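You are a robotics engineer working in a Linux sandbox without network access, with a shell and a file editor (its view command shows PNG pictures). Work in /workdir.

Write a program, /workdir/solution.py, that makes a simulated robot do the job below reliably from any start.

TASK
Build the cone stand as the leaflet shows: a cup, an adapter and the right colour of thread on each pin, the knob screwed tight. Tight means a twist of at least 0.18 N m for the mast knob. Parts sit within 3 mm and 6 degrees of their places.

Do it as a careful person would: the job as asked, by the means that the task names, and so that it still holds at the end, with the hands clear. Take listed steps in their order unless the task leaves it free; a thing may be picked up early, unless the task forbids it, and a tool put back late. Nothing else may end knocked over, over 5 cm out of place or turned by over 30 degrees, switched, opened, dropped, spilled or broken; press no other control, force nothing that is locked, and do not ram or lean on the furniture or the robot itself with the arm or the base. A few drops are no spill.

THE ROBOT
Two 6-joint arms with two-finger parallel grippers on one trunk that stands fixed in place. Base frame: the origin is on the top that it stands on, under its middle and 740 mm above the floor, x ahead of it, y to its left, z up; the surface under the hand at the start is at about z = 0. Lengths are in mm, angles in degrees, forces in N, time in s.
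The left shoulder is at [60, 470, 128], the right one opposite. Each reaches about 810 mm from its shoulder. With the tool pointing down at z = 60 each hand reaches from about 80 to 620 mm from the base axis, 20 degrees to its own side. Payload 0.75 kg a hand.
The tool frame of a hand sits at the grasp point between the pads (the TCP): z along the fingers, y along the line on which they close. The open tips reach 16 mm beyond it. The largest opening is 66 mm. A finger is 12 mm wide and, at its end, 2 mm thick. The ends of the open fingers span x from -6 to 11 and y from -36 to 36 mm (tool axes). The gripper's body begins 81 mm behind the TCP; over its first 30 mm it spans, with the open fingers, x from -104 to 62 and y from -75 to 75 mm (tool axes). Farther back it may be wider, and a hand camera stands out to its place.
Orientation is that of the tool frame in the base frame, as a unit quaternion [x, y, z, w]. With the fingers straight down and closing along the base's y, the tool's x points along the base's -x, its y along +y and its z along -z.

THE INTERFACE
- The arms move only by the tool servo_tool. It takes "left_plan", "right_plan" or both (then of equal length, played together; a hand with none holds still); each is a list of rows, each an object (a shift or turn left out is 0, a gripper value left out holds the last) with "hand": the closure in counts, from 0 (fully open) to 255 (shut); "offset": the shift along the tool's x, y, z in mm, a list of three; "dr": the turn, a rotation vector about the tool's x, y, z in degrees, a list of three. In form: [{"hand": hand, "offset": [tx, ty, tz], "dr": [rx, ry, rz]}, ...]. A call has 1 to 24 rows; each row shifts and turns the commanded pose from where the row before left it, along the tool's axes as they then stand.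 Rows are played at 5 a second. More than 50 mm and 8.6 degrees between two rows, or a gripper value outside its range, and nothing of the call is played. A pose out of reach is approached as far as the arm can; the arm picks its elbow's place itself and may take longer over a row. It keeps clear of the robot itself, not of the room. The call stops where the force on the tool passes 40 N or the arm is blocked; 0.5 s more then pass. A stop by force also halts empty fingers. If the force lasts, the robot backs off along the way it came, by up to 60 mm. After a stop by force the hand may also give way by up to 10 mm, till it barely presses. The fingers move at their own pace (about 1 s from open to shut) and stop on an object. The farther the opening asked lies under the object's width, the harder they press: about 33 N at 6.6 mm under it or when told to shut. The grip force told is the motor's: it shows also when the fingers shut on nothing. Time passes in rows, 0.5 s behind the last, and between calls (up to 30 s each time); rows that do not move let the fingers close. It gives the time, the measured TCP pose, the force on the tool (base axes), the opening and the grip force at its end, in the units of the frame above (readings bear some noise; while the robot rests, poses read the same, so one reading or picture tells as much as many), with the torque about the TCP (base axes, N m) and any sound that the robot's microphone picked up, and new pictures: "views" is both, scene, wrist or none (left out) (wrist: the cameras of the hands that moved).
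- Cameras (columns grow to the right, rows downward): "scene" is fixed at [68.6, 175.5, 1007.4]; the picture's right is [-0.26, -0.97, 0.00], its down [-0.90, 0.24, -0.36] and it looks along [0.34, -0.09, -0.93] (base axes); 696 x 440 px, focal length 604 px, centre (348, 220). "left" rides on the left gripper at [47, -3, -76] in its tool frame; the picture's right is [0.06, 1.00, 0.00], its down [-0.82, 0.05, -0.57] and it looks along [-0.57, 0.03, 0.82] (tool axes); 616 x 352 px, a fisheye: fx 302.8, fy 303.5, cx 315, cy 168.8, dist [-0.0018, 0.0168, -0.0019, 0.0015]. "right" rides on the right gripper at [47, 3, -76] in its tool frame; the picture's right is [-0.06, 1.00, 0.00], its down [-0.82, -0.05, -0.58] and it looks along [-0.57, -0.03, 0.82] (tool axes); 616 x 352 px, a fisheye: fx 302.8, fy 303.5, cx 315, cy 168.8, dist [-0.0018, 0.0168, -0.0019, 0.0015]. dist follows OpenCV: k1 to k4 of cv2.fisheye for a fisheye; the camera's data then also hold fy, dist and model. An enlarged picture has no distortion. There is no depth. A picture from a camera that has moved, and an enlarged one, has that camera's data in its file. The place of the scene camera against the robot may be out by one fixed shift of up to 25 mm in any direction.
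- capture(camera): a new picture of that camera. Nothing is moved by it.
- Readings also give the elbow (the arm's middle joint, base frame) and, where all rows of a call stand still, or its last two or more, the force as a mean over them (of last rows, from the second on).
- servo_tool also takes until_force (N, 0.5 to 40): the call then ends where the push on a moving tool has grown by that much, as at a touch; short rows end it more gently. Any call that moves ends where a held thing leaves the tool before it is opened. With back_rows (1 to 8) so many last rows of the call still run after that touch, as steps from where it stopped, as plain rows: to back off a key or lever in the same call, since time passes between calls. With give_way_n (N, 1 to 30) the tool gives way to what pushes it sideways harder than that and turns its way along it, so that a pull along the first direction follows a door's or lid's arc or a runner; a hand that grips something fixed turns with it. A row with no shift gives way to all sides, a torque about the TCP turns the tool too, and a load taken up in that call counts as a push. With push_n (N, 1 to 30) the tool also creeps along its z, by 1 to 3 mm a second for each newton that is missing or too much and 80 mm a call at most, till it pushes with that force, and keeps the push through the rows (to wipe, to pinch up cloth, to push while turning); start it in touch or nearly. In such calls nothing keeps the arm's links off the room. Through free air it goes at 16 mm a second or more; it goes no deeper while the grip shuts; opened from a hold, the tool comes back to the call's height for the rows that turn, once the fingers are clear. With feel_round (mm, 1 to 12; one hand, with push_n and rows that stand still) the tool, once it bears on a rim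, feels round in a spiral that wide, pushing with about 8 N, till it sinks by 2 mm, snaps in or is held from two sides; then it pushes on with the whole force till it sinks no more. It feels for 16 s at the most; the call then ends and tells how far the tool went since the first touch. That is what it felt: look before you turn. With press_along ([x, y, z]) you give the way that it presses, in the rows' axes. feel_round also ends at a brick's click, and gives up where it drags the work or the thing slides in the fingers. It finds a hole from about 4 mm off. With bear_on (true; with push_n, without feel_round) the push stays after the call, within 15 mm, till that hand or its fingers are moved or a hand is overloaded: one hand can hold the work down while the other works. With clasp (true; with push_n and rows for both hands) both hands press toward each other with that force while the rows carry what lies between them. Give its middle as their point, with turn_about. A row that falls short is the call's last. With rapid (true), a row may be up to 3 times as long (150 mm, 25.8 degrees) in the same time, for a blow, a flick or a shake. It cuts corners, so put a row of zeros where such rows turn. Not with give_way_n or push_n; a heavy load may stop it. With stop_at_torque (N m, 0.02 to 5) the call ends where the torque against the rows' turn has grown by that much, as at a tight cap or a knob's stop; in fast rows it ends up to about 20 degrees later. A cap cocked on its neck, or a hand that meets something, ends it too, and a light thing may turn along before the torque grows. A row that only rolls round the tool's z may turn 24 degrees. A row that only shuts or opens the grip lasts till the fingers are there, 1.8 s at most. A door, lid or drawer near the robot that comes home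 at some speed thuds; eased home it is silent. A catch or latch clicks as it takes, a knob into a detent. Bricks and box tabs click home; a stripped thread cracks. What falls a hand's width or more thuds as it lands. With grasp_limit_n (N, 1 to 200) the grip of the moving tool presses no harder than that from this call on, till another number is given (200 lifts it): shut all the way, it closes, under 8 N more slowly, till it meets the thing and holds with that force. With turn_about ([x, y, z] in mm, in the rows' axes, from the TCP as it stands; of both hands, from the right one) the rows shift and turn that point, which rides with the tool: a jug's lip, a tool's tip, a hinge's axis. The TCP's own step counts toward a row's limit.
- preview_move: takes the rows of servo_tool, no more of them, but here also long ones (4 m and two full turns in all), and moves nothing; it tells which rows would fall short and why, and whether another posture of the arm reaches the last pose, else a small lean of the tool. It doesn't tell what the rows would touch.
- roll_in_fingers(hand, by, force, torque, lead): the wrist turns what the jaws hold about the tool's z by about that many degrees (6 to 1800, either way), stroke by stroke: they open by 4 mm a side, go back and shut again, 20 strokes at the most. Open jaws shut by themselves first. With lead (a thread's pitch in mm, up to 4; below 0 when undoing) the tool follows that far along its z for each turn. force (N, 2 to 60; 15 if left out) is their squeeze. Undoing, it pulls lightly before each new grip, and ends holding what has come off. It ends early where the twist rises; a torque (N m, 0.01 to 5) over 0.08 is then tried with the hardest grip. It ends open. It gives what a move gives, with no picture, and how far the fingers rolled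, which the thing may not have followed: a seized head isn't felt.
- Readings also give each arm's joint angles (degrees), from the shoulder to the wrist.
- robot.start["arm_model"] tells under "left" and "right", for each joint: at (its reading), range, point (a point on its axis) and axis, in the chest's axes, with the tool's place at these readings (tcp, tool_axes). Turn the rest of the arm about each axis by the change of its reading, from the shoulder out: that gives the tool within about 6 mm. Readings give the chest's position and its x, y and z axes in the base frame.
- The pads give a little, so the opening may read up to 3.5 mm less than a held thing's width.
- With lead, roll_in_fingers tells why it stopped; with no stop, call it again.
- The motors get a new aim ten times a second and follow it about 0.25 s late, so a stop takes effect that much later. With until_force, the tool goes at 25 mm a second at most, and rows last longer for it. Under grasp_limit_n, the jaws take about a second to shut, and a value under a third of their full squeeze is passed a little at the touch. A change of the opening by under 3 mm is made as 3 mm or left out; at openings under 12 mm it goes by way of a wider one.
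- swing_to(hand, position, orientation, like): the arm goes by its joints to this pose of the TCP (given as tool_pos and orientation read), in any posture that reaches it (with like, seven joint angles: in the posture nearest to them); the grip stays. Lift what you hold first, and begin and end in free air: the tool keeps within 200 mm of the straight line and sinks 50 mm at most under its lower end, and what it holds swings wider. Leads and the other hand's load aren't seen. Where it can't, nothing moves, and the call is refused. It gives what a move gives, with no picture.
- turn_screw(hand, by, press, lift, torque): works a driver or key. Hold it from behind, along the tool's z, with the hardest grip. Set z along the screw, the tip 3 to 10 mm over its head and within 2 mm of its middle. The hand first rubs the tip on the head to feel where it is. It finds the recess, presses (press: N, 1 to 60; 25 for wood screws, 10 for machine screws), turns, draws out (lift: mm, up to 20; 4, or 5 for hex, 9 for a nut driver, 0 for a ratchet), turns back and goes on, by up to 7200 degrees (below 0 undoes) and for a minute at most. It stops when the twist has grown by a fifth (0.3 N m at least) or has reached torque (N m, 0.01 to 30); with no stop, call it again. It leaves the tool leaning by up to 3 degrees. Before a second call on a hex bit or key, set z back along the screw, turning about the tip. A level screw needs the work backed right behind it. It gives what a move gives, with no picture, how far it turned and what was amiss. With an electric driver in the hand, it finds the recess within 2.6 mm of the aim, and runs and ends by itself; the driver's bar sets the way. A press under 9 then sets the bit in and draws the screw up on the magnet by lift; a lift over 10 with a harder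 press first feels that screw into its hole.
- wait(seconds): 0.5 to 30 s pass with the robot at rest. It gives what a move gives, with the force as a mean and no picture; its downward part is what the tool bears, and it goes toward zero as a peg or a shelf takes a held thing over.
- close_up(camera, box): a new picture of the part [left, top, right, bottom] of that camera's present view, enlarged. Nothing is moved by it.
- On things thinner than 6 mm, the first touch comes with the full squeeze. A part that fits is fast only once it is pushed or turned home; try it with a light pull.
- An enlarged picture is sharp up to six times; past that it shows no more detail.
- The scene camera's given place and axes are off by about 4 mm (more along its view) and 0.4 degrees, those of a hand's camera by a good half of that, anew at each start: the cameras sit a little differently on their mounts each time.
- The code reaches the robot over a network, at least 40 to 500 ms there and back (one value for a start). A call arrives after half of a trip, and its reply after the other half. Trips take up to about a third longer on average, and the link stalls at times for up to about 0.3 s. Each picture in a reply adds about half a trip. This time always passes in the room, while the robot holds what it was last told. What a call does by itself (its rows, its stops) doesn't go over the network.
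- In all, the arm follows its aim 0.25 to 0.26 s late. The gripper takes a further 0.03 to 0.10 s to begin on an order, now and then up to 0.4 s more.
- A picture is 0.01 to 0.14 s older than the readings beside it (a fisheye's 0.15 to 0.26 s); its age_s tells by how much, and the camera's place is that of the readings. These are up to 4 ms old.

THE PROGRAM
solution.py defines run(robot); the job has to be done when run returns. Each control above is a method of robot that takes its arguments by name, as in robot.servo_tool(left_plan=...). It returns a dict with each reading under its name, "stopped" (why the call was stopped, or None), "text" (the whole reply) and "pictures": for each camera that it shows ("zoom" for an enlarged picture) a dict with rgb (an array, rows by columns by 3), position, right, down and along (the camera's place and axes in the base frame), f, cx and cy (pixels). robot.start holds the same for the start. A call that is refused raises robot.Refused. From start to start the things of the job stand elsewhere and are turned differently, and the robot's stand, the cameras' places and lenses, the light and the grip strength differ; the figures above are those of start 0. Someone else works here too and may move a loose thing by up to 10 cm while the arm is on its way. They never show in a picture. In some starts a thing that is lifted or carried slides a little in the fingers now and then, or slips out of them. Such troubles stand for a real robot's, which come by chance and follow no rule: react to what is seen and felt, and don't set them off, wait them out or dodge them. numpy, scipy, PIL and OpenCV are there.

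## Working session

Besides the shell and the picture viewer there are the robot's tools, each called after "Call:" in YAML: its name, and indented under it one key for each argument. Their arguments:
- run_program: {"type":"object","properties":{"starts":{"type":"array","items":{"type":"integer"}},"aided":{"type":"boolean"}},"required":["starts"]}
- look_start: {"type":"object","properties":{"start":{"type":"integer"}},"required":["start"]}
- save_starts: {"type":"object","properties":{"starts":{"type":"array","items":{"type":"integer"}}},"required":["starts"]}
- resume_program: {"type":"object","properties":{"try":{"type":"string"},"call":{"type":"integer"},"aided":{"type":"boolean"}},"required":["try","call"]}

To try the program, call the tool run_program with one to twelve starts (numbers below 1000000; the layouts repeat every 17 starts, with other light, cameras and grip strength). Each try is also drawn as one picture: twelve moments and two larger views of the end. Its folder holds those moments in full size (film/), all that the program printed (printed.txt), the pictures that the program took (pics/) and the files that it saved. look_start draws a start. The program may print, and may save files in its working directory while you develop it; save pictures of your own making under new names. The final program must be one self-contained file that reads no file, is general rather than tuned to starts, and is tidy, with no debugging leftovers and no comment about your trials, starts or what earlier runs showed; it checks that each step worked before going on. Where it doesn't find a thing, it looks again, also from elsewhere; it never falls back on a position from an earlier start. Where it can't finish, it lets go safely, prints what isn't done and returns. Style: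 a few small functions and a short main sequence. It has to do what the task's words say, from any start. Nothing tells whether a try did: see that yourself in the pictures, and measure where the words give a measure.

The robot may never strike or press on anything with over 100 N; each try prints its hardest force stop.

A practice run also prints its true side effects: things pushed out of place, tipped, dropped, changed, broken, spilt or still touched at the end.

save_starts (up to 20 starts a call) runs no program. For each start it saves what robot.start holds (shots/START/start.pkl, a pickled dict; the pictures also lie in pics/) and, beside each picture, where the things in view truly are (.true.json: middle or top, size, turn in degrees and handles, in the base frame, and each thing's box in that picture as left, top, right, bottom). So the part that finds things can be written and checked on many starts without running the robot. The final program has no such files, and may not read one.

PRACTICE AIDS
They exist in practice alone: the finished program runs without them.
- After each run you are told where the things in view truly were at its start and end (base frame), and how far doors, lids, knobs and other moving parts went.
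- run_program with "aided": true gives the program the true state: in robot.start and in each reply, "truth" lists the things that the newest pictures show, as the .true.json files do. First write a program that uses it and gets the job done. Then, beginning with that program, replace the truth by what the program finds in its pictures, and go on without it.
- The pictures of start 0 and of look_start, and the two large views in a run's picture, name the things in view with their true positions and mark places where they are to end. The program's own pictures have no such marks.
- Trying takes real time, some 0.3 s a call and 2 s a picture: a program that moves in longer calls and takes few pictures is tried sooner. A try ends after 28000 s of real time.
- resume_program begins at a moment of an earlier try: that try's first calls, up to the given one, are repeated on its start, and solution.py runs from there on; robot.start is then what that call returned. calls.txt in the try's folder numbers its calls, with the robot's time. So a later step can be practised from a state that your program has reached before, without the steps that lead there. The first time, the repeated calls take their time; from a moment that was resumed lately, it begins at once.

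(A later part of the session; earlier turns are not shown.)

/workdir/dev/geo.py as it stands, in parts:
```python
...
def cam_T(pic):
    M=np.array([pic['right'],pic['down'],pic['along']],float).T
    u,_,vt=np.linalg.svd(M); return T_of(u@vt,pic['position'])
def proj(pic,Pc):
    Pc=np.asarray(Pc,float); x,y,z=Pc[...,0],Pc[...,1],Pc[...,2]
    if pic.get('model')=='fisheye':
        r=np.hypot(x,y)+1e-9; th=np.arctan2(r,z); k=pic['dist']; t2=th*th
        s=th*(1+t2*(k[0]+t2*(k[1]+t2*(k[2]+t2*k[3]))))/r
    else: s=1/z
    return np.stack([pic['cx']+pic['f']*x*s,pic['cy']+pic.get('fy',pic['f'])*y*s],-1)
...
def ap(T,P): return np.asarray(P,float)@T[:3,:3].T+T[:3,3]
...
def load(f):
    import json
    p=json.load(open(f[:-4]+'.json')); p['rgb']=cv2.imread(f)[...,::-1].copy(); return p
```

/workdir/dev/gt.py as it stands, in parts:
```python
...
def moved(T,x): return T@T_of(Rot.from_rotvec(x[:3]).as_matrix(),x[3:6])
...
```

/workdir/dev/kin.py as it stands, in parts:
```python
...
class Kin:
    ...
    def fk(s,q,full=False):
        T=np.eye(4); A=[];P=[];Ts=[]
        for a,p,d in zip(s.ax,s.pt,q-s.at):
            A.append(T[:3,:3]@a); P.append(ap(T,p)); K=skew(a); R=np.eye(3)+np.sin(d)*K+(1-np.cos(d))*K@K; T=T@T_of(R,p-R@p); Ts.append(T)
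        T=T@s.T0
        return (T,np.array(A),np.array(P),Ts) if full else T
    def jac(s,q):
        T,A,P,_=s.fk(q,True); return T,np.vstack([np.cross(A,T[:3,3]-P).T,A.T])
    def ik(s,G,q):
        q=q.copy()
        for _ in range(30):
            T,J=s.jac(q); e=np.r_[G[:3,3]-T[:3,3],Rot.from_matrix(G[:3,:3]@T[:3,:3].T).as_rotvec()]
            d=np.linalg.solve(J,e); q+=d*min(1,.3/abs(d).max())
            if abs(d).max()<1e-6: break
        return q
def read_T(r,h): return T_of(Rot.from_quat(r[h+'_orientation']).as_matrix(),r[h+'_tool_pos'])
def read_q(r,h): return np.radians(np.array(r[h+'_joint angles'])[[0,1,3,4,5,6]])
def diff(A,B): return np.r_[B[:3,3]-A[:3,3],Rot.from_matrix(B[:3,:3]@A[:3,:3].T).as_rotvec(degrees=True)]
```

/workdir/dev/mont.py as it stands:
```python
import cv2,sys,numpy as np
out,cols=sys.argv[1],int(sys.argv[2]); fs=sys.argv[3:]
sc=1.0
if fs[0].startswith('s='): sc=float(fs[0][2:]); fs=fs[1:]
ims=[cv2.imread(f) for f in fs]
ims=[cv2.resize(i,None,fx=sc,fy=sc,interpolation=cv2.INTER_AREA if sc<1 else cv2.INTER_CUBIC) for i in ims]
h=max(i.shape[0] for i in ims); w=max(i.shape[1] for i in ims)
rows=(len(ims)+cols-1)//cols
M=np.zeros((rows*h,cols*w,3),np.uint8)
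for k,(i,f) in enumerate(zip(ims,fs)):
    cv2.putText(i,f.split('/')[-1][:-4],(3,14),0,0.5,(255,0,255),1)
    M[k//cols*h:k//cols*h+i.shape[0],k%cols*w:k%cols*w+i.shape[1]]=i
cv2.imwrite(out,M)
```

```bash
cd /workdir/dev; cat > t5.py <<'E'
from gt import *
from kin import *
import pickle
import sys
for run in ('006_start8','006_start13'):
    st,log=pickle.load(open(f'../runs/{run}/log.pkl','rb')); K=Kin(st,'left')
    qp=None
    print(run)
    for i,l in enumerate(log[:72 if run.endswith('8') else 54]):
        r=l['r']; q=K.ik(read_T(r,'left'),read_q(r,'left')); qc=K.ik(l['C'],q)
        if i%2==0 or l['tag'] in('wait',) or l['tag'][0]=='r': print('%-6s'%l['tag'],'e',np.degrees(qc-q),'dq',np.degrees(q-qp) if qp is not None else '', np.degrees(read_q(r,'left')-q).round(1))
        qp=q
E
python3 t5.py; cd ..; python3 dev/mont.py /tmp/a.png 4 s=0.7 runs/006_start8/pics/*zoom.png
```

```text
006_start8
swing  e [-0.3  -1.59  0.1   0.13 -0.24 -0.5 ] dq  [-0.   0.1  0.  -0.  -0.1 -0.1]
j01    e [ 0.01 -1.23 -0.54  0.3   0.31 -0.  ] dq [-0.01 -0.34  0.07  0.1  -0.18  0.36] [-0.   0.1 -0.1 -0.1  0.1  0. ]
j01    e [ 0.27 -1.44 -0.78  0.05  0.13  0.24] dq [ 0.02 -0.08 -0.07  0.57  0.37  0.18] [ 0.   0.  -0.1 -0.   0.1  0.1]
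j01    e [ 0.02 -1.35 -1.09  0.41  0.2   0.19] dq [ 0.19 -0.18 -0.01  0.15  0.09  0.31] [-0.   0.1 -0.1 -0.   0.  -0. ]
j01    e [ 0.04 -1.48 -1.01  0.41  0.16  0.02] dq [ 0.22  0.03 -0.28  0.1   0.37  0.28] [ 0.  -0.   0.  -0.1 -0.   0. ]
j01    e [ 0.11 -1.37 -1.13  0.28  0.17  0.33] dq [ 0.15 -0.05 -0.12  0.22  0.32  0.1 ] [ 0.1  0.1 -0.  -0.1 -0.   0.1]
j01    e [ 0.06 -1.55 -0.74  0.42 -0.19  0.17] dq [ 0.03 -0.05 -0.24  0.21  0.44  0.16] [-0.1 -0.   0.1  0.1 -0.1 -0. ]
wait   e [ 0.03 -1.28 -0.77  0.33  0.03 -0.16] dq [ 0.03 -0.27  0.03  0.08 -0.22  0.33] [ 0.  -0.   0.   0.1 -0.  -0.1]
j0-1   e [-0.08 -1.07 -0.64 -0.03  0.02 -0.41] dq [-0.03 -0.06  0.01  0.06 -0.29 -0.06] [ 0.   0.  -0.1  0.   0.   0. ]
j0-1   e [-0.27 -0.8  -0.27 -0.13  0.03 -0.44] dq [-0.09  0.07 -0.08 -0.5  -0.54  0.03] [-0.  -0.  -0.   0.  -0.1 -0. ]
j0-1   e [-0.19 -0.52 -0.1   0.08 -0.2  -0.22] dq [-0.13  0.    0.06 -0.7  -0.17 -0.11] [-0.1 -0.   0.1  0.  -0.1 -0. ]
j0-1   e [-0.35 -0.43  0.01  0.04 -0.19 -0.33] dq [-0.04  0.21  0.02 -0.35 -0.28 -0.44] [-0.  -0.   0.1 -0.   0.  -0. ]
j0-1   e [-0.12 -0.24 -0.1  -0.34 -0.13  0.04] dq [-0.19  0.12  0.16 -0.24 -0.31 -0.61] [ 0.1 -0.   0.1 -0.1 -0.1  0. ]
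j0-1   e [-0.27 -0.37 -0.22 -0.17 -0.08 -0.14] dq [-0.09  0.4  -0.   -0.33  0.01 -0.39] [-0.   0.   0.  -0.   0.   0.1]
wait   e [-0.16 -0.49 -0.11 -0.18 -0.25 -0.43] dq [-0.05  0.13 -0.08 -0.05  0.17  0.13] [ 0.  -0.  -0.   0.1 -0.  -0. ]
j11    e [ 0.08 -1.2  -0.23  0.41  0.5   0.07] dq [ 0.53 -0.01  0.4   0.56  0.53  0.69] [-0.  0. -0. -0.  0. -0.]
j11    e [ 0.27 -1.43 -0.15  0.16  0.33  0.2 ] dq [ 0.32 -0.29  0.37  0.74  0.62  0.52] [-0.  0. -0.  0.  0.  0.]
j11    e [ 0.3  -1.39 -0.07  0.13 -0.14  0.37] dq [ 0.48 -0.33  0.39  0.59  0.92  0.82] [ 0.1  0.1 -0.1 -0.  -0.   0.1]
j11    e [ 0.2  -1.25 -0.24  0.29  0.32  0.53] dq [ 0.22 -0.5   0.62  0.9   0.35 -0.02] [-0. -0. -0.  0.  0.  0.]
j11    e [ 0.31 -1.34 -0.09  0.16 -0.01  0.35] dq [ 0.33 -0.3   0.36  0.64  0.89  0.77] [ 0.1  0.   0.  -0.1  0.   0.2]
j11    e [ 0.15 -1.49  0.1   0.29  0.    0.3 ] dq [ 0.66 -0.24  0.21  0.34  0.81  0.54] [-0.1  0.1  0.   0.   0.  -0.1]
wait   e [ 0.21 -1.39 -0.09  0.2  -0.05  0.4 ] dq [-0.07 -0.09  0.18  0.09  0.05 -0.09] [ 0.1  0.1  0.  -0.1 -0.   0. ]
j1-1   e [-0.19 -0.97 -0.51 -0.02  0.09 -0.18] dq [ 0.01 -0.02  0.02 -0.38 -0.74 -0.02] [ 0.1 -0.   0.  -0.1  0.   0. ]
j1-1   e [-0.2  -0.17 -1.05 -0.2   0.03 -0.16] dq [-0.44  0.01 -0.23 -0.46 -0.56 -1.07] [-0.  -0.  -0.  -0.1 -0.1  0. ]
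j1-1   e [-0.36 -0.23 -1.1  -0.03 -0.15 -0.48] dq [-0.33  0.47 -0.41 -0.66 -0.59 -0.17] [ 0.  0.  0.  0. -0.  0.]
j1-1   e [-0.25 -0.49 -0.74  0.05 -0.53 -0.21] dq [-0.42  0.42 -0.32 -0.7  -0.52 -0.73] [ 0.  -0.   0.1  0.1 -0.1 -0. ]
j1-1   e [-0.29 -0.25 -0.98 -0.12 -0.33 -0.18] dq [-0.3   0.38 -0.42 -0.53 -0.5  -0.48] [-0.  -0.   0.   0.  -0.  -0.1]
j1-1   e [-0.06 -0.05 -1.35 -0.34  0.07 -0.06] dq [-0.48  0.08 -0.04 -0.43 -1.04 -0.76] [ 0.  -0.  -0.   0.  -0.   0.1]
wait   e [-0.2  -0.34 -0.95  0.06 -0.1  -0.22] dq [-0.01  0.07 -0.2  -0.12  0.1   0.03] [-0.   0.   0.1  0.  -0.1 -0. ]
r2     e [-0.14 -0.87 -0.29 -0.3   0.13 -0.11] dq [-0.98  0.    3.73 -3.75 -3.44 -0.16] [ 0.1  0.   0.1 -0.1 -0.  -0.1]
wait   e [-0.14 -0.75 -0.45 -0.06  0.23 -0.05] dq [ 0.   -0.11  0.16 -0.24 -0.1  -0.06] [ 0.1  0.  -0.  -0.   0.1  0. ]
r10    e [ 0.36 -0.14 -1.24  0.32  0.21 -0.01] dq [ 1.29  1.33 -0.68  2.1   0.26  0.12] [-0.  -0.   0.   0.1 -0.  -0.1]
r4     e [-0.25 -0.3  -1.1   0.42 -0.   -0.55] dq [-1.28  0.64 -5.08  3.78  1.14 -3.66] [ 0.   0.   0.  -0.1 -0.1  0.1]
r2     e [ 0.38 -0.16 -1.24 -0.2   0.25  0.59] dq [ 1.26  4.29 -6.23 -2.68  9.06  5.87] [-0.  -0.   0.1  0.  -0.1 -0. ]
wait   e [ 0.36 -0.14 -1.21 -0.21  0.2   0.41] dq [ 0.01 -0.02 -0.03  0.01  0.05  0.17] [ 0.1 -0.  -0.  -0.1 -0.1  0. ]
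r4     e [ 0.44 -1.56  0.03 -0.28 -0.38 -0.14] dq [ 1.83 -1.12  5.52 -2.05 -6.61 -1.63] [ 0.  -0.   0.1 -0.1 -0.2  0. ]
r4     e [-0.33 -1.41 -1.14  0.5   0.05 -0.14] dq [-5.56 -4.43 -0.61  5.85  1.79 -5.43] [-0.  -0.1 -0.   0.1  0.1 -0.1]
r4     e [ 0.32 -1.31 -0.09 -0.16 -0.15  0.39] dq [ 4.83 -5.22  6.   -4.59 -1.24  9.34] [-0.  -0.1  0.1 -0.  -0.  -0.1]
wait   e [ 0.33 -1.13 -0.3  -0.04 -0.1   0.36] dq [-0.01 -0.18  0.21 -0.12 -0.04  0.03] [-0.  0. -0.  0.  0.  0.]
r4     e [-0.13 -0.14 -1.18 -0.02 -0.22 -0.35] dq [-2.45  6.22 -1.28  0.38 -1.2  -2.64] [ 0.   0.  -0.1  0.   0.  -0.1]
r10    e [-0.08 -1.25 -0.08  0.17 -0.18  0.12] dq [-2.2  -2.86  3.77  5.85 -2.83 -4.15] [ 0.  -0.  -0.  -0.  -0.   0.1]
r10    e [ 0.27 -0.11 -1.18 -0.19  0.1   0.5 ] dq [ 4.25  4.97 -5.31 -4.19  1.38  5.64] [-0.   0.1 -0.   0.1 -0.  -0. ]
wait   e [ 0.27 -0.15 -1.03 -0.19 -0.01  0.51] dq [-0.01  0.05 -0.15 -0.    0.1  -0.01] [-0.   0.1 -0.1  0.1 -0.  -0. ]
r2     e [ 0.29 -1.27 -1.34  0.04  0.38 -0.48] dq [ 1.17 -0.35 -3.94 -0.24  7.65 -3.29] [-0.  0. -0.  0.  0. -0.]
r4     e [-0.11 -0.95 -0.99  0.26 -0.09 -0.17] dq [-5.36  0.01 -0.31  3.84 -5.09 -1.05] [-0.  -0.  -0.   0.1  0.  -0.1]
j01    e [ 0.24 -0.36 -1.44  0.02  0.45  0.47] dq [ 0.05 -0.01 -0.22 -0.11  0.24  0.29] [-0.   0.1 -0.1  0.   0.1 -0.1]
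006_start13
swing  e [-0.36 -1.57  0.03  0.11 -0.08 -0.24] dq  [ 0.  -0.   0.   0.1  0.1  0.1]
j01    e [ 0.02 -1.51 -0.26  0.23  0.05  0.27] dq [-0.02 -0.17 -0.05  0.12  0.25  0.1 ] [ 0.  -0.1  0.2  0.1 -0.1 -0.1]
j01    e [ 0.36 -1.31 -0.79  0.15  0.14  0.47] dq [-0.03 -0.11  0.16  0.52  0.4   0.14] [ 0.   0.  -0.1 -0.   0.1  0.1]
j01    e [ 0.39 -1.42 -0.93  0.28  0.2   0.28] dq [ 0.04 -0.22  0.06  0.5   0.13  0.46] [-0.  -0.  -0.  -0.1  0.   0. ]
j01    e [ 0.4  -1.54 -1.02 -0.03  0.03  0.26] dq [ 0.13 -0.06 -0.18  0.55  0.56  0.56] [ 0.1 -0.  -0.  -0.1 -0.   0. ]
j01    e [ 0.26 -1.58 -0.89  0.18  0.02  0.17] dq [ 0.1  -0.07 -0.31  0.36  0.43  0.51] [ 0.  -0.1  0.  -0.1  0.1  0.1]
j01    e [ 0.26 -1.4  -1.09  0.14  0.19  0.13] dq [ 0.   -0.23 -0.04  0.77  0.04  0.29] [ 0.  -0.1  0.  -0.  -0.1 -0. ]
wait   e [ 0.22 -1.27 -1.06  0.12  0.14  0.09] dq [ 0.03 -0.13 -0.03  0.02  0.04  0.03] [ 0.   0.1 -0.   0.1  0.1 -0.1]
j0-1   e [ 0.1  -1.12 -0.89 -0.06 -0.17 -0.21] dq [-0.02  0.   -0.03 -0.12  0.01  0.01] [ 0.  -0.  -0.  -0.   0.1 -0.1]
j0-1   e [-0.25 -0.79 -0.52 -0.03 -0.29 -0.45] dq [ 0.   -0.01  0.01 -0.54 -0.32  0.06] [-0.  -0.   0.   0.1  0.  -0. ]
j0-1   e [-0.42 -0.45 -0.29 -0.16 -0.1  -0.53] dq [-0.09 -0.08  0.1  -0.06 -0.37 -0.16] [-0.1  0.  -0.   0.1  0.  -0.1]
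j0-1   e [-0.29 -0.45 -0.02 -0.05 -0.27 -0.24] dq [-0.1   0.21  0.04 -0.4  -0.08 -0.32] [ 0.1 -0.1  0.1 -0.  -0.1  0. ]
j0-1   e [-0.21 -0.4  -0.04 -0.23 -0.   -0.41] dq [-0.16  0.29  0.04 -0.14 -0.23 -0.13] [ 0.1 -0.   0.  -0.1  0.   0.1]
j0-1   e [-0.22 -0.44  0.03 -0.05 -0.24 -0.29] dq [-0.19  0.17  0.18 -0.38 -0.3  -0.16] [ 0.  -0.1  0.1 -0.  -0.   0. ]
wait   e [-0.35 -0.4  -0.1   0.03 -0.2  -0.2 ] dq [-0.    0.01  0.11 -0.02 -0.01  0.  ] [ 0.   0.   0.  -0.  -0.1  0. ]
j11    e [ 0.42 -1.26  0.01  0.08  0.24  0.67] dq [0.   0.   0.63 0.64 0.43 0.29] [ 0.  -0.   0.1  0.  -0.1  0.1]
j11    e [ 0.23 -1.46  0.11  0.18 -0.01  0.05] dq [ 0.33 -0.53  0.4   0.53  0.67  0.75] [ 0.   0.1 -0.1  0.   0.  -0. ]
j11    e [ 0.22 -1.51  0.02  0.3   0.27  0.41] dq [ 0.46 -0.3   0.24  0.55  0.58  0.64] [ 0.  -0.1  0.   0.   0.   0.2]
j11    e [ 0.19 -1.35 -0.13  0.28  0.31  0.36] dq [ 0.47 -0.38  0.43  0.66  0.59  0.39] [-0.   0.1 -0.1  0.   0.1  0.1]
j11    e [ 0.17 -1.16 -0.32  0.34  0.31  0.18] dq [ 0.57 -0.74  0.76  0.5   0.44  0.87] [-0.  -0.   0.   0.1 -0.1 -0.1]
j11    e [ 0.37 -1.42 -0.02  0.34 -0.09  0.51] dq [ 0.31 -0.27  0.27  0.47  1.18  0.17] [-0.   0.  -0.   0.1  0.  -0. ]
wait   e [ 0.37 -1.42 -0.02  0.25 -0.22  0.53] dq [-0.01  0.01 -0.01  0.1   0.13 -0.03] [ 0.1 -0.1  0.  -0.   0.   0.1]
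j1-1   e [ 0.01 -0.97 -0.5  -0.1   0.04  0.04] dq [-0.04 -0.06  0.09 -0.26 -0.86 -0.11] [ 0.1 -0.  -0.1 -0.1  0.1  0.2]
j1-1   e [-0.45 -0.38 -0.95  0.05 -0.15 -0.47] dq [-0.17  0.29 -0.38 -0.91 -0.35 -0.03] [ 0.   0.  -0.   0.1 -0.  -0. ]
j1-1   e [-0.19 -0.21 -1.07 -0.25 -0.13 -0.16] dq [-0.68  0.19 -0.31 -0.24 -0.54 -1.12] [-0.   0.   0.1 -0.  -0.1  0.1]
j1-1   e [-0.18 -0.17 -1.12 -0.01 -0.13 -0.27] dq [-0.62  0.23 -0.21 -0.62 -0.88 -0.64] [ 0.  0. -0.  0.  0. -0.]
j1-1   e [-0.08 -0.25 -1.11 -0.12 -0.21 -0.21] dq [-0.69  0.26 -0.37 -0.51 -0.65 -0.64] [ 0. -0.  0.  0.  0.  0.]
j1-1   e [-0.27 -0.23 -1.08 -0.06 -0.2  -0.04] dq [-0.36  0.09 -0.17 -0.59 -0.72 -0.75] [-0.1 -0.   0.   0.1 -0.1  0. ]
wait   e [-0.24 -0.18 -1.01  0.17 -0.17 -0.46] dq [-0.07  0.02 -0.13 -0.    0.11 -0.07] [ 0.  -0.1  0.  -0.1 -0.1 -0. ]
r2     e [-0.21 -0.71 -0.13 -0.24  0.06  0.13] dq [-0.95  0.    3.5  -3.7  -3.44 -0.64] [-0.  -0.1  0.   0.1  0.   0. ]
```

View /tmp/a.png

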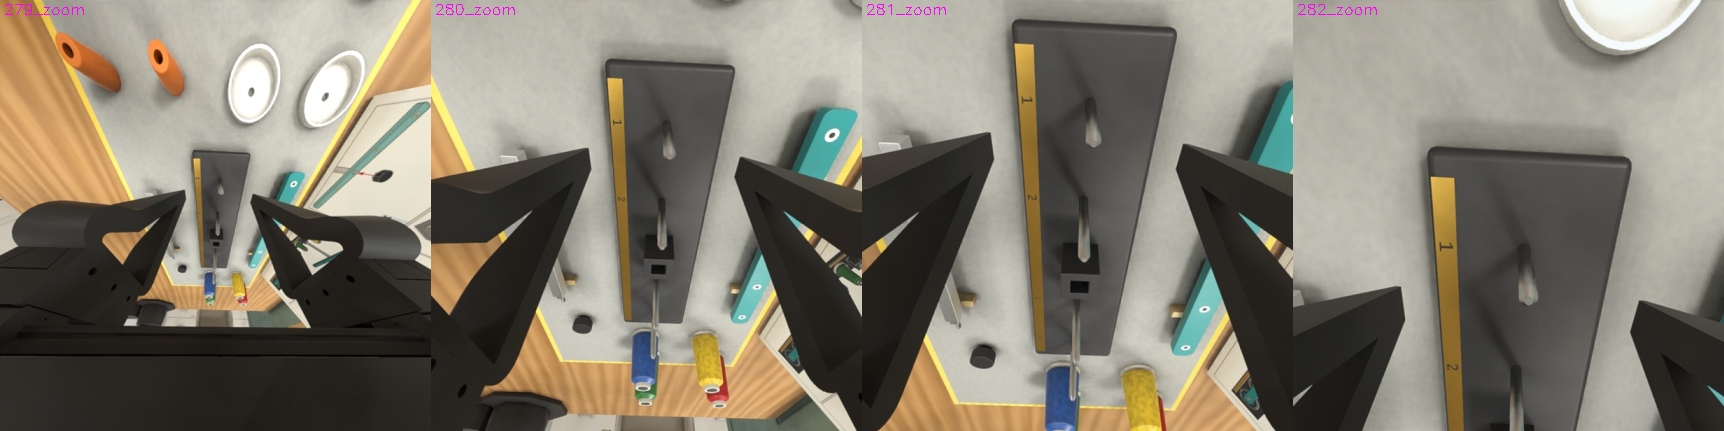

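```bash
cd /workdir/dev; cat > t6.py <<'E'
from gt import *
from kin import *
import pickle
for run in ('006_start8','006_start13'):
    st,log=pickle.load(open(f'../runs/{run}/log.pkl','rb')); K=Kin(st,'left')
    Q=np.array([K.ik(read_T(l['r'],'left'),read_q(l['r'],'left')) for l in log]); QC=np.array([K.ik(l['C'],q) for l,q in zip(log,Q)])
    tag=np.array([l['tag'] for l in log])
    W=np.array([diff(read_T(log[i-1]['r'],'left'),read_T(log[i]['r'],'left')) for i in np.where(tag=='wait')[0]]); print('wait drift rms',np.sqrt((W**2).mean(0)),abs(W).max(0))
    def grav(q):
        T,A,P,_=K.fk(q,True); pts=[(P[1]+P[2])/2,(P[2]+P[4])/2,(P[4]+T[:3,3])/2]; m=[1.3,1.3,.9]; first=[1,2,5]
        return np.array([sum(mm*np.cross(p-P[j],[0,0,-9.81e-3])@A[j] for p,mm,f in zip(pts,m,first) if j<=f) for j in range(6)])
    G=np.array([grav(q) for q in Q]); E=np.degrees(QC-Q); dQ=np.degrees(np.diff(Q,axis=0,prepend=Q[:1]))
    for sel in (['j01','j0-1'],['j11','j1-1'],['r2'],['r4'],['r10'],['swing']):
      print(sel)
      RES=np.full(E.shape,np.nan)
      for j in range(6):
        m=np.isin(tag,sel)&(abs(dQ[:,j])>(.06 if 'j01' in sel else .2 if 'j11' in sel else 1))&(np.roll(abs(dQ[:,j]),1)>(.06 if sel[0][0]=='j' else -1))
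        s=np.sign(dQ[m,j]); A=np.c_[s,G[m,j],s*abs(G[m,j]),np.ones(m.sum())][:,:(4 if j in(1,2) and sel==['swing'] else 2 if j in (1,2,3,4) else 1)]
        x=np.linalg.lstsq(A,E[m,j],rcond=None)[0]; RES[m,j]=E[m,j]-A@x
        print('   j',j,m.sum(),x.round(3).tolist(),'res',(E[m,j]-A@x).std().round(3),'G',G[m,j].mean().round(1))
      m=~np.isnan(RES).any(1)
      if m.sum()>3: print('   cart',np.array([K.jac(q)[1]@np.radians(r) for q,r in zip(Q[m],RES[m])]).std(0)*[1,1,1,57.3,57.3,57.3],m.sum())
E
python3 t6.py | head -75
```

```text
wait drift rms [0.51 0.46 0.55 0.11 0.12 0.1 ] [1.1  0.9  1.6  0.31 0.33 0.34]
['j01', 'j0-1']
   j 0 30 [0.153] res 0.111 G 0.0
   j 1 26 [0.306, -0.105] res 0.307 G 6.8
   j 2 30 [0.216, -0.117] res 0.35 G 4.4
   j 3 54 [0.18, -1.235] res 0.14 G -0.0
   j 4 60 [0.079, -0.041] res 0.186 G -0.0
   j 5 49 [0.172] res 0.16 G 0.0
['j11', 'j1-1']
   j 0 54 [0.217] res 0.119 G 0.0
   j 1 44 [0.469, -0.13] res 0.154 G 6.2
   j 2 51 [0.366, -0.122] res 0.151 G 4.3
   j 3 66 [0.154, -0.945] res 0.111 G -0.1
   j 4 63 [0.186, 0.216] res 0.161 G -0.1
   j 5 52 [0.235] res 0.191 G 0.0
   cart [0.63 0.44 1.42 0.17 0.19 0.16] 27
['r2']
   j 0 9 [0.367] res 0.199 G 0.0
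   j 1 8 [0.578, -0.098] res 0.17 G 6.9
   j 2 11 [0.525, -0.166] res 0.116 G 4.2
   j 3 8 [0.338, 2.157] res 0.08 G 0.0
   j 4 11 [0.059, -1.983] res 0.144 G -0.0
   j 5 9 [0.457] res 0.209 G 0.0
   cart [1.36 1.12 1.66 0.12 0.11 0.44] 5
['r4']
   j 0 14 [0.261] res 0.108 G 0.0
   j 1 8 [0.624, -0.108] res 0.115 G 6.2
   j 2 13 [0.564, -0.154] res 0.082 G 4.3
   j 3 14 [0.131, -4.803] res 0.177 G -0.0
   j 4 14 [0.204, -0.608] res 0.119 G -0.0
   j 5 15 [0.382] res 0.162 G 0.0
   cart [0.6  0.73 0.23 0.18 0.12 0.1 ] 4
['r10']
   j 0 7 [0.233] res 0.116 G 0.0
   j 1 6 [0.719, -0.116] res 0.123 G 8.7
   j 2 6 [0.497, -0.145] res 0.102 G 4.3
   j 3 6 [0.243, 0.5] res 0.049 G -0.0
   j 4 7 [0.161, 0.573] res 0.07 G -0.0
   j 5 7 [0.272] res 0.171 G 0.0
['swing']
   j 0 31 [0.225] res 0.111 G 0.0
   j 1 30 [0.157, -0.108, 0.072, -0.125] res 0.104 G 7.1
   j 2 31 [1.178, -0.127, -0.127, -0.029] res 0.155 G 4.5
   j 3 31 [0.211, -0.447] res 0.167 G 0.0
   j 4 32 [0.237, -0.46] res 0.16 G 0.0
   j 5 29 [0.369] res 0.173 G -0.0
   cart [0.62 0.46 0.53 0.14 0.15 0.16] 24
wait drift rms [0.47 0.36 0.61 0.09 0.1  0.05] [1.   1.1  1.8  0.24 0.23 0.16]
['j01', 'j0-1']
   j 0 27 [0.233] res 0.134 G 0.0
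   j 1 26 [0.419, -0.141] res 0.153 G 5.9
   j 2 28 [0.307, -0.135] res 0.329 G 4.4
   j 3 47 [0.114, -2.02] res 0.142 G -0.0
   j 4 58 [0.12, 0.113] res 0.155 G -0.0
   j 5 54 [0.271] res 0.175 G 0.0
['j11', 'j1-1']
   j 0 47 [0.281] res 0.124 G 0.0
   j 1 50 [0.481, -0.129] res 0.177 G 6.5
   j 2 53 [0.414, -0.13] res 0.223 G 4.3
   j 3 65 [0.136, -1.711] res 0.143 G -0.1
   j 4 66 [0.115, -0.363] res 0.184 G -0.1
   j 5 56 [0.279] res 0.154 G 0.0
   cart [0.5  0.69 1.25 0.17 0.18 0.14] 28
['r2']
   j 0 9 [0.328] res 0.19 G 0.0
   j 1 8 [0.672, -0.098] res 0.25 G 6.9
   j 2 11 [0.64, -0.184] res 0.23 G 4.2
   j 3 8 [0.119, -2.834] res 0.116 G 0.0
   j 4 11 [0.08, -1.001] res 0.236 G -0.0
   j 5 9 [0.53] res 0.12 G 0.0
   cart [1.15 0.92 1.32 0.2  0.23 0.11] 5
['r4']
   j 0 13 [0.308] res 0.137 G 0.0
   j 1 8 [0.558, -0.114] res 0.139 G 6.2
   j 2 13 [0.657, -0.175] res 0.292 G 4.3
```

```bash
cd /workdir; cat > solution.py <<'E'
import sys; sys.path.insert(0,'/workdir/dev')
from geo import *
from kin import *
import pickle
def run(robot):
    log=[]
    robot.swing_to(hand='right',position=[250,-330,300],orientation=[0,1,0,0])
    S=robot.start['pictures']['scene']; eye=S['position']; p=np.array([380,120,330.])
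    v=p+[-70,70,0]-eye; v/=np.linalg.norm(v); z=np.array([.7,-.7,0]); z-=v*(z@v); z/=np.linalg.norm(z); w=np.cross(v,z)
    for name,x,y,hand in (('a',-w,-v,0),('b',w,v,0),('c',v,-w,0),('d',-v,w,0),('e',-v,w,255)):
        R=np.array([x,y,z]).T
        if np.linalg.det(R)<0: R[:,1]*=-1
        try: r=robot.swing_to(hand='left',position=list(p),orientation=list(Rot.from_matrix(R).as_quat()))
        except robot.Refused as e: print(name,e); continue
        r=robot.servo_tool(left_plan=[dict(hand=hand)]*3)
        u=proj(S,ap(np.linalg.inv(cam_T(S)),p-z*90))
        c=robot.close_up(camera='scene',box=[int(a) for a in (max(0,u[0]-190),max(0,u[1]-120),u[0]+190,min(440,u[1]+120))]); log.append((name,r,c))
    robot.swing_to(hand='left',position=[300,300,150],orientation=[0,1,0,0])
    for hand in (0,60,120,180,220,255):
        r=robot.servo_tool(left_plan=[dict(hand=hand)]*3); c=robot.close_up(camera='left',box=[100,0,516,352]); log.append((hand,r,c)); print(hand,r['left_grip_width'],r['left_finger_force'])
    pickle.dump((robot.start,log),open('log.pkl','wb'))
E
```

```text
(no output)
```

Call:
run_program:
  starts: [0]
  aided: true

```text
start 0: the program ran to its end; ended at 13 s after 19 calls; force stops 0; side effects: none; picture: runs/007_start0/film.png
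truly, at the start (base frame, mm): cone stand base middle [377.0, 150.0, 42.0], turned -90.0 degrees; spool cup middle [487.0, 355.0, 14.0], turned 90.0 degrees; cone adapter middle [322.0, 360.0, 26.0], turned 90.0 degrees; red embroidery cone middle [495.0, -225.0, 17.0], turned 168.0 degrees; spool cup middle [405.0, 355.0, 14.0], turned 90.0 degrees; cone adapter middle [254.0, 360.0, 26.0], turned 90.0 degrees; yellow embroidery cone middle [434.0, -40.0, 41.0], turned -78.0 degrees; spool cup middle [487.0, 435.0, 14.0], turned 90.0 degrees; cone adapter middle [322.0, 430.0, 26.0], turned 90.0 degrees; green embroidery cone middle [369.0, -119.0, 41.0], turned -89.0 degrees; spool cup middle [405.0, 435.0, 14.0], turned 90.0 degrees; cone adapter middle [254.0, 430.0, 26.0], turned 90.0 degrees; blue embroidery cone middle [367.0, -55.0, 41.0], turned 90.0 degrees; square mast middle [267.0, 146.0, 24.0], turned 127.0 degrees; thread guide bar middle [487.0, 150.0, 23.0], turned -90.0 degrees; mast knob middle [297.0, -79.0, 16.0], turned 25.0 degrees
truly, at the end (base frame, mm): cone stand base middle [377.0, 150.0, 42.0], turned -90.0 degrees; spool cup middle [487.0, 355.0, 14.0], turned 90.0 degrees; cone adapter middle [322.0, 360.0, 26.0], turned 90.0 degrees; red embroidery cone middle [495.0, -225.0, 17.0], turned 168.0 degrees; spool cup middle [405.0, 355.0, 14.0], turned 90.0 degrees; cone adapter middle [254.0, 360.0, 26.0], turned 90.0 degrees; yellow embroidery cone middle [434.0, -40.0, 41.0], turned -78.0 degrees; spool cup middle [487.0, 435.0, 14.0], turned 90.0 degrees; cone adapter middle [322.0, 430.0, 26.0], turned 90.0 degrees; green embroidery cone middle [369.0, -119.0, 41.0], turned -89.0 degrees; spool cup middle [405.0, 435.0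, 14.0], turned 90.0 degrees; cone adapter middle [254.0, 430.0, 26.0], turned 90.0 degrees; blue embroidery cone middle [367.0, -55.0, 41.0], turned 90.0 degrees; square mast middle [267.0, 146.0, 24.0], turned 127.0 degrees; thread guide bar middle [487.0, 150.0, 23.0], turned -90.0 degrees; mast knob middle [297.0, -79.0, 16.0], turned 25.0 degrees
a it found no way there; nothing moved
b it found no way there; nothing moved
c it found no way there; nothing moved
d it found no way there; nothing moved
e it found no way there; nothing moved
0 66.0 0.1
60 50.0 0.0
120 35.0 0.1
180 19.0 0.0
220 10.0 0.0
255 0.0 25.7
```

```bash
mkdir -p /workdir/src; cd /workdir; cat > src/a_geom.py <<'E'
"""Builds the cone stand: cups, adapters, thread cones, mast, guide bar and knob, in the leaflet's order.

Lengths are in mm, poses are 4x4 matrices in the base frame, angles are in degrees unless they are joint angles.
"""
import itertools

import cv2
import numpy as np
from scipy.spatial import ConvexHull
from scipy.spatial.transform import Rotation

X, Y, Z = np.eye(3)
inv = np.linalg.inv
norm = np.linalg.norm


class Trouble(Exception):
    """A step did not work out."""


# ---------------------------------------------------------------- poses

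def pose(at=(0, 0, 0), axes=np.eye(3)):
    result = np.eye(4)
    result[:3, :3], result[:3, 3] = axes, at
    return result


def shift(*offset):
    return pose(np.ravel(offset))


def turn(axis, degrees):
    return pose(axes=cv2.Rodrigues(np.asarray(axis, float) * np.radians(degrees))[0])


def apply(frame, points):
    return np.asarray(points, float) @ frame[:3, :3].T + frame[:3, 3]


def nudged(frame, step):
    """The frame shifted by step[:3] and turned about its own origin by the rotation vector step[3:]."""
    return pose(frame[:3, 3] + step[:3], turn(step[3:], 1)[:3, :3] @ frame[:3, :3])


def gap(start, end):
    """The step that nudges start to end."""
    rotation = Rotation.from_matrix(end[:3, :3] @ start[:3, :3].T)
    return np.r_[end[:3, 3] - start[:3, 3], rotation.as_rotvec(degrees=True)]


def unit(vectors):
    return vectors / (norm(vectors, axis=-1, keepdims=True) + 1e-12)


def heading(vector):
    return np.degrees(np.arctan2(vector[1], vector[0]))


def angle_about(axis, start, end):
    return np.arctan2(np.linalg.det([axis, start, end]), start @ end - (start @ axis) * (end @ axis))


def hand_down(yaw, tilt=0.0):
    """Fingers down and the camera looking toward yaw; tilt swings the fingers that way too."""
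    return turn(Z, yaw) @ turn(Y, 180 - tilt)

E
cat > src/b_arm.py <<'E'

# ---------------------------------------------------------------- arms

class Chain:
    """Kinematics of one arm, in the terms of its own readings."""
    JOINTS = [0, 1, 3, 4, 5, 6]

    def __init__(self, start, side):
        model = start['arm_model'][side]
        chest = pose(start['chest position'], np.transpose(start['chest axes']))
        self.at = np.radians(model['at'])[self.JOINTS]
        self.low, self.high = np.radians(model['range'])[self.JOINTS].T
        self.points = apply(chest, model['point'])[self.JOINTS]
        self.axes = unit(np.array(model['axis'])[self.JOINTS] @ chest[:3, :3].T)
        self.tool = chest @ pose(model['tcp'], Rotation.from_matrix(np.transpose(model['tool_axes'])).as_matrix())

    def forward(self, q):
        """The tool's pose, and the joints' places and axes."""
        frame, points, axes = np.eye(4), [], []
        for point, axis, angle in zip(self.points, self.axes, q - self.at):
            points.append(apply(frame, point))
            axes.append(frame[:3, :3] @ axis)
            rotation = cv2.Rodrigues(axis * angle)[0]
            frame = frame @ pose(point - rotation @ point, rotation)
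        return frame @ self.tool, np.array(points), np.array(axes)

    def inverse(self, goal):
        """Joint angles with the elbow up and the wrist bent down, or None out of reach."""
        a, shoulder = self.axes, self.points[1]
        upper, fore = self.points[2] - shoulder, self.points[4] - self.points[2]
        motion = goal @ inv(self.tool)
        wrist = apply(motion, self.points[4]) - shoulder
        cosine = (wrist @ wrist - upper @ upper - fore @ fore) / (2 * norm(upper) * norm(fore))
        if abs(cosine) > 1:
            return None
        d, bend = np.zeros(6), angle_about(a[2], upper, fore)
        spin = lambda j: cv2.Rodrigues(a[j] * d[j])[0]
        d[0] = angle_about(a[0], upper + fore, wrist)
        d[2] = np.sign(bend) * np.arccos(cosine) - bend
        d[1] = angle_about(a[1], upper + spin(2) @ fore, spin(0).T @ wrist)
        rest = (spin(0) @ spin(1) @ spin(2)).T @ motion[:3, :3]
        bend = angle_about(a[4], a[3], a[5])
        d[4] = np.sign(bend) * np.arccos(np.clip(a[3] @ rest @ a[5], -1, 1)) - bend
        d[3] = angle_about(a[3], spin(4) @ a[5], rest @ a[5])
        d[5] = angle_about(a[5], a[4], (spin(3) @ spin(4)).T @ rest @ a[4])
        return (self.at + d + np.pi) % (2 * np.pi) - np.pi

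    def load(self, q):
        """The weight's torque on each joint, roughly, in N m."""
        tool, points, axes = self.forward(q)
        knots = np.array([points[1], points[2], points[4], tool[:3, 3]])
        weights = np.array([[1, 1, 1], [1, 1, 1], [0, 1, 1], [0, 0, 1], [0, 0, 1], [0, 0, 0]]) * [0.0128, 0.0128, 0.0088]
        levers = weights @ (knots[1:] + knots[:-1]) / 2 - weights.sum(1)[:, None] * points
        return (np.cross(Z, levers) * axes).sum(1)


class Arm:
    """Moves one arm to true poses, allowing for its calibration, its sag and its joints' friction."""

    def __init__(self, robot, side):
        self.robot, self.side, self.chain = robot, side, Chain(robot.start, side)
        self.errors = np.zeros(18)  # the stand's place, the joints' zeros, the camera's place
        self.reply = robot.start
        self.nominal_mount = inv(self.read_pose()) @ camera_pose(robot.start['pictures'][side])
        self.aim = None  # the commanded pose, while it is known
        # Each joint rests behind its aim by: a constant + a share of its load + friction against its last motion.
        self.lag = np.array([[0, 0, .27], [0, -.125, .62], [0, -.135, .55], [0, -.3, .2], [0, -.3, .2], [0, 0, .35]])
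        self.lag_cov = np.array([np.diag([.01, share ** 2, .01]) for share in (0, .03, .03, .3, .3, 0)])

    def read_pose(self):
        reply, side = self.reply, self.side
        return pose(reply[side + '_tool_pos'], Rotation.from_quat(reply[side + '_orientation']).as_matrix())

    @property
    def q(self):
        return self.chain.inverse(self.read_pose())

    @property
    def width(self):
        return self.reply[self.side + '_grip_width']

    @property
    def stand(self):
        foot = shift(self.chain.points[1])
        return nudged(foot, self.errors[:6]) @ inv(foot)

    @property
    def mount(self):
        return nudged(self.nominal_mount, self.errors[12:])

    def tool(self, q=None):
        """Where the tool truly is at these readings."""
        return self.stand @ self.chain.forward((self.q if q is None else q) + np.radians(self.errors[6:12]))[0]

    def joints(self, goal):
        """The readings at which the tool truly is at the goal, or None if that is beyond a comfortable reach."""
        q = self.chain.inverse(inv(self.stand) @ goal)
        if q is None:
            return None
        q -= np.radians(self.errors[6:12])
        low = np.maximum(self.chain.low + 0.06, np.radians([-180, -180, 19, -180, 12, -180]))
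        return q if (q > low).all() and (q < self.chain.high - 0.06).all() else None

    def call(self, control, **arguments):
        self.reply = getattr(self.robot, control)(**arguments)
        if self.reply['stopped'] or control != 'servo_tool' and control != 'wait':
            self.aim = None
        return self.reply

    def servo(self, rows, **options):
        return self.call('servo_tool', **{self.side + '_plan': rows}, **options)

    def aim_for(self, q, ways):
        lag = (self.lag * np.c_[np.ones(6), self.chain.load(q), ways]).sum(1)
        return self.chain.forward(q + np.radians(lag))[0]

    def take_aim(self):
        """Makes the commanded pose known, by commanding the one that holds the arm where it is."""
        aim = self.aim_for(self.q, np.zeros(6))
        self.call('swing_to', hand=self.side, position=aim[:3, 3].tolist(), like=self.reply[self.side + '_joint angles'],
                  orientation=Rotation.from_matrix(aim[:3, :3]).as_quat().tolist())
        self.aim = aim

    def play(self, aims):
        """Sends the aims as rows; false if the call was stopped."""
        for first in range(0, len(aims), 24):
            rows = []
            for aim in aims[first:first + 24]:
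                step, self.aim = gap(np.eye(4), inv(self.aim) @ aim), aim
                rows.append(dict(offset=step[:3].tolist(), dr=step[3:].tolist()))
            if self.servo(rows)['stopped']:
                return False
        return True

    def follow(self, path, free=True, hold=2):
        """Runs along joint positions, one a row, then eases off the friction so that the arm stays put."""
        if self.aim is None:
            self.take_aim()
        start, ways, aims = self.q, np.zeros(6), []
        last = start.copy()
        for q in path:
            moving = abs(q - last) > np.radians(0.03)
            ways[moving], last[moving] = np.sign(q - last)[moving], q[moving]
            aims.append(self.aim_for(q, ways))
        if not self.play(aims + aims[-1:] * hold + [self.aim_for(path[-1], np.zeros(6))]):
            return False
        if free:
            self.learn_lag(path[-1], ways, abs(self.q - start) > np.radians(0.5))
        return True

    def learn_lag(self, wanted, ways, moved):
        missing = np.degrees(wanted - self.q)
        for j, terms in enumerate(np.c_[np.ones(6), self.chain.load(wanted), ways]):
            if moved[j] and abs(missing[j]) < 1:
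                cov = self.lag_cov[j] + np.diag([4e-4, 0, 1e-4])
                gain = cov @ terms / (terms @ cov @ terms + 0.02)
                self.lag[j] += gain * missing[j]
                self.lag_cov[j] = cov - np.outer(gain, terms @ cov)

    def swing(self, goal):
        """Goes to the goal along a straight line in the joints."""
        start, end = self.q, self.joints(goal)
        if end is None:
            raise Trouble('a pose is out of reach')
        fine = [self.chain.forward(q)[0] for q in np.linspace(start, end, 9)]
        pace = 8 * max(max(norm(g[:3]) / 36, norm(g[3:]) / 6.5) for g in map(gap, fine, fine[1:]))
        return self.follow([start + (end - start) * share for share in ramp(pace)])

    def slide(self, goal, pace=20, free=True, hold=2):
        """Goes to the goal along a straight line, by at most pace mm a row."""
        start = self.tool()
        step = gap(start, goal)
        path = [self.joints(nudged(start, step * share)) for share in ramp(max(norm(step[:3]) / pace, norm(step[3:]) / 4))]
        if any(q is None for q in path):
            raise Trouble('a pose is out of reach')
        return self.follow(path, free, hold)


def ramp(rows):
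    """Shares of a move, at most 1/rows apart, that start and end gently."""
    steps = np.r_[0.5, np.ones(max(0, int(np.ceil(rows - 1.3)))), 0.55, 0.25] if rows > 0.4 else np.ones(1)
    return np.cumsum(steps) / steps.sum()


def camera_pose(picture):
    axes = np.transpose([picture['right'], picture['down'], picture['along']])
    return pose(picture['position'], Rotation.from_matrix(axes).as_matrix())

E
cat > dev/rec.py <<'E'
import pickle,time,atexit
class Rec:
    """dev: records all calls and replies"""
    def __init__(s,robot):
        s._r=robot; s.start=robot.start; s.Refused=robot.Refused; s.f=open('rec.pkl','wb'); s.n=0; pickle.dump(('start',{},robot.start),s.f)
    def __getattr__(s,n):
        def f(**k):
            r=getattr(s._r,n)(**k); s.n+=1; s.last=r; pickle.dump((n,k,r),s.f); s.f.flush()
            if r.get('stopped'): print('   [%d %s stopped: %s]'%(s.n,n,r['stopped']))
            return r
        return f
    def note(s,tag,**k): pickle.dump(('note:'+tag,k,None),s.f); s.f.flush()
def read(path):
    L=[]
    with open(path,'rb') as f:
        while True:
            try: L.append(pickle.load(f))
            except EOFError: return L
E
cat > dev/build.sh <<'E'
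#!/bin/bash
# build.sh [test file]: solution.py = sources + optional dev main
cd /workdir; cat src/*.py > dev/sol.py
if [ -n "$1" ]; then (cat dev/sol.py; echo "import sys; sys.path.insert(0,'/workdir/dev'); from rec import Rec; np.set_printoptions(precision=2,suppress=True,linewidth=170)"; cat $1) > solution.py; else cp dev/sol.py solution.py; fi
python3 -m py_compile solution.py
E
chmod +x dev/build.sh
cat > dev/x1.py <<'E'
def run(robot):
    robot=Rec(robot); L,R=Arm(robot,'left'),Arm(robot,'right'); rng=np.random.default_rng(0)
    R.swing(shift(250,-330,300)@hand_down(30))
    S=robot.start['pictures']['scene']; eye=S['position']; p=np.array([380,120,250.])
    v=unit(p+[-70,70,0]-eye); z=np.array([.7,-.7,0]); z=unit(z-v*(z@v)); w=np.cross(v,z)
    for zz,pp in ((z,p),(unit(np.array([.1,-1,0])-v*(np.array([.1,-1,0])@v)),p+[0,-30,0])):
      w=np.cross(v,zz)
      for name,x in (('a',-w),('c',v),('b',w),('d',-v)):
        G=pose(pp,np.array([x,np.cross(zz,x),zz]).T); q=L.chain.inverse(G); print(name,np.degrees(q))
        if L.joints(G) is None: continue
        L.swing(G); print(gap(G,L.tool()))
        c=apply(inv(camera_pose(S)),pp-zz*90); u=c[:2]/c[2]*S['f']+[S['cx'],S['cy']]
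        robot.close_up(camera='scene',box=[int(a) for a in (max(0,u[0]-190),max(0,u[1]-120),u[0]+190,min(440,u[1]+120))])
    for i in range(10):
        G=shift(rng.uniform(250,430),rng.uniform(100,400),rng.uniform(130,250))@hand_down(rng.uniform(-90,20),rng.uniform(-25,25)); L.swing(G); print('swing',gap(G,L.tool()))
    for hold in (1,2,5):
        E=[];E2=[];E3=[]
        for i in range(14):
            G=shift(377,rng.choice([264,202,98,36]),120)@hand_down(-90); L.swing(shift(0,0,30)@G); L.slide(G,hold=hold); E.append(gap(G,L.tool()))
            L.slide(G,hold=hold); E2.append(gap(G,L.tool()))
            G=shift(0,0,-5)@G; L.slide(G,pace=3,hold=hold); E3.append(gap(G,L.tool()))
        for e in (E,E2,E3): print(hold,np.mean(e,0),np.std(e,0))
    print(L.lag)
    E=[]
    for i in range(12): L.call('wait',seconds=1); E.append(gap(G,L.tool()))
    print(np.array(E))
E
dev/build.sh dev/x1.py; cd dev; python3 - <<'E'
from sol import *
import pickle
st=pickle.load(open('../shots/0/start.pkl','rb'))
for s in('left','right'):
    c=Chain(st,s); 
    for q in np.radians([[30,20,60,10,80,40],[60,-10,100,-70,40,-140]]): print(np.degrees(c.inverse(c.forward(q)[0])-q).round(3), c.load(q).round(2))
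E
```

```text
[-0.002 -0.     0.001  0.001 -0.    -0.002] [ 0.    9.23  4.79 -0.15  0.3   0.  ]
[ 0.018  0.005 -0.001 -0.012  0.016  0.015] [0.   5.42 5.23 0.53 0.23 0.  ]
[ 0.001  0.004 -0.004 -0.     0.     0.001] [ 0.    9.23  4.79 -0.15  0.3   0.  ]
[ 0.026  0.008  0.004 -0.025  0.021  0.033] [0.   5.42 5.23 0.53 0.23 0.  ]
```

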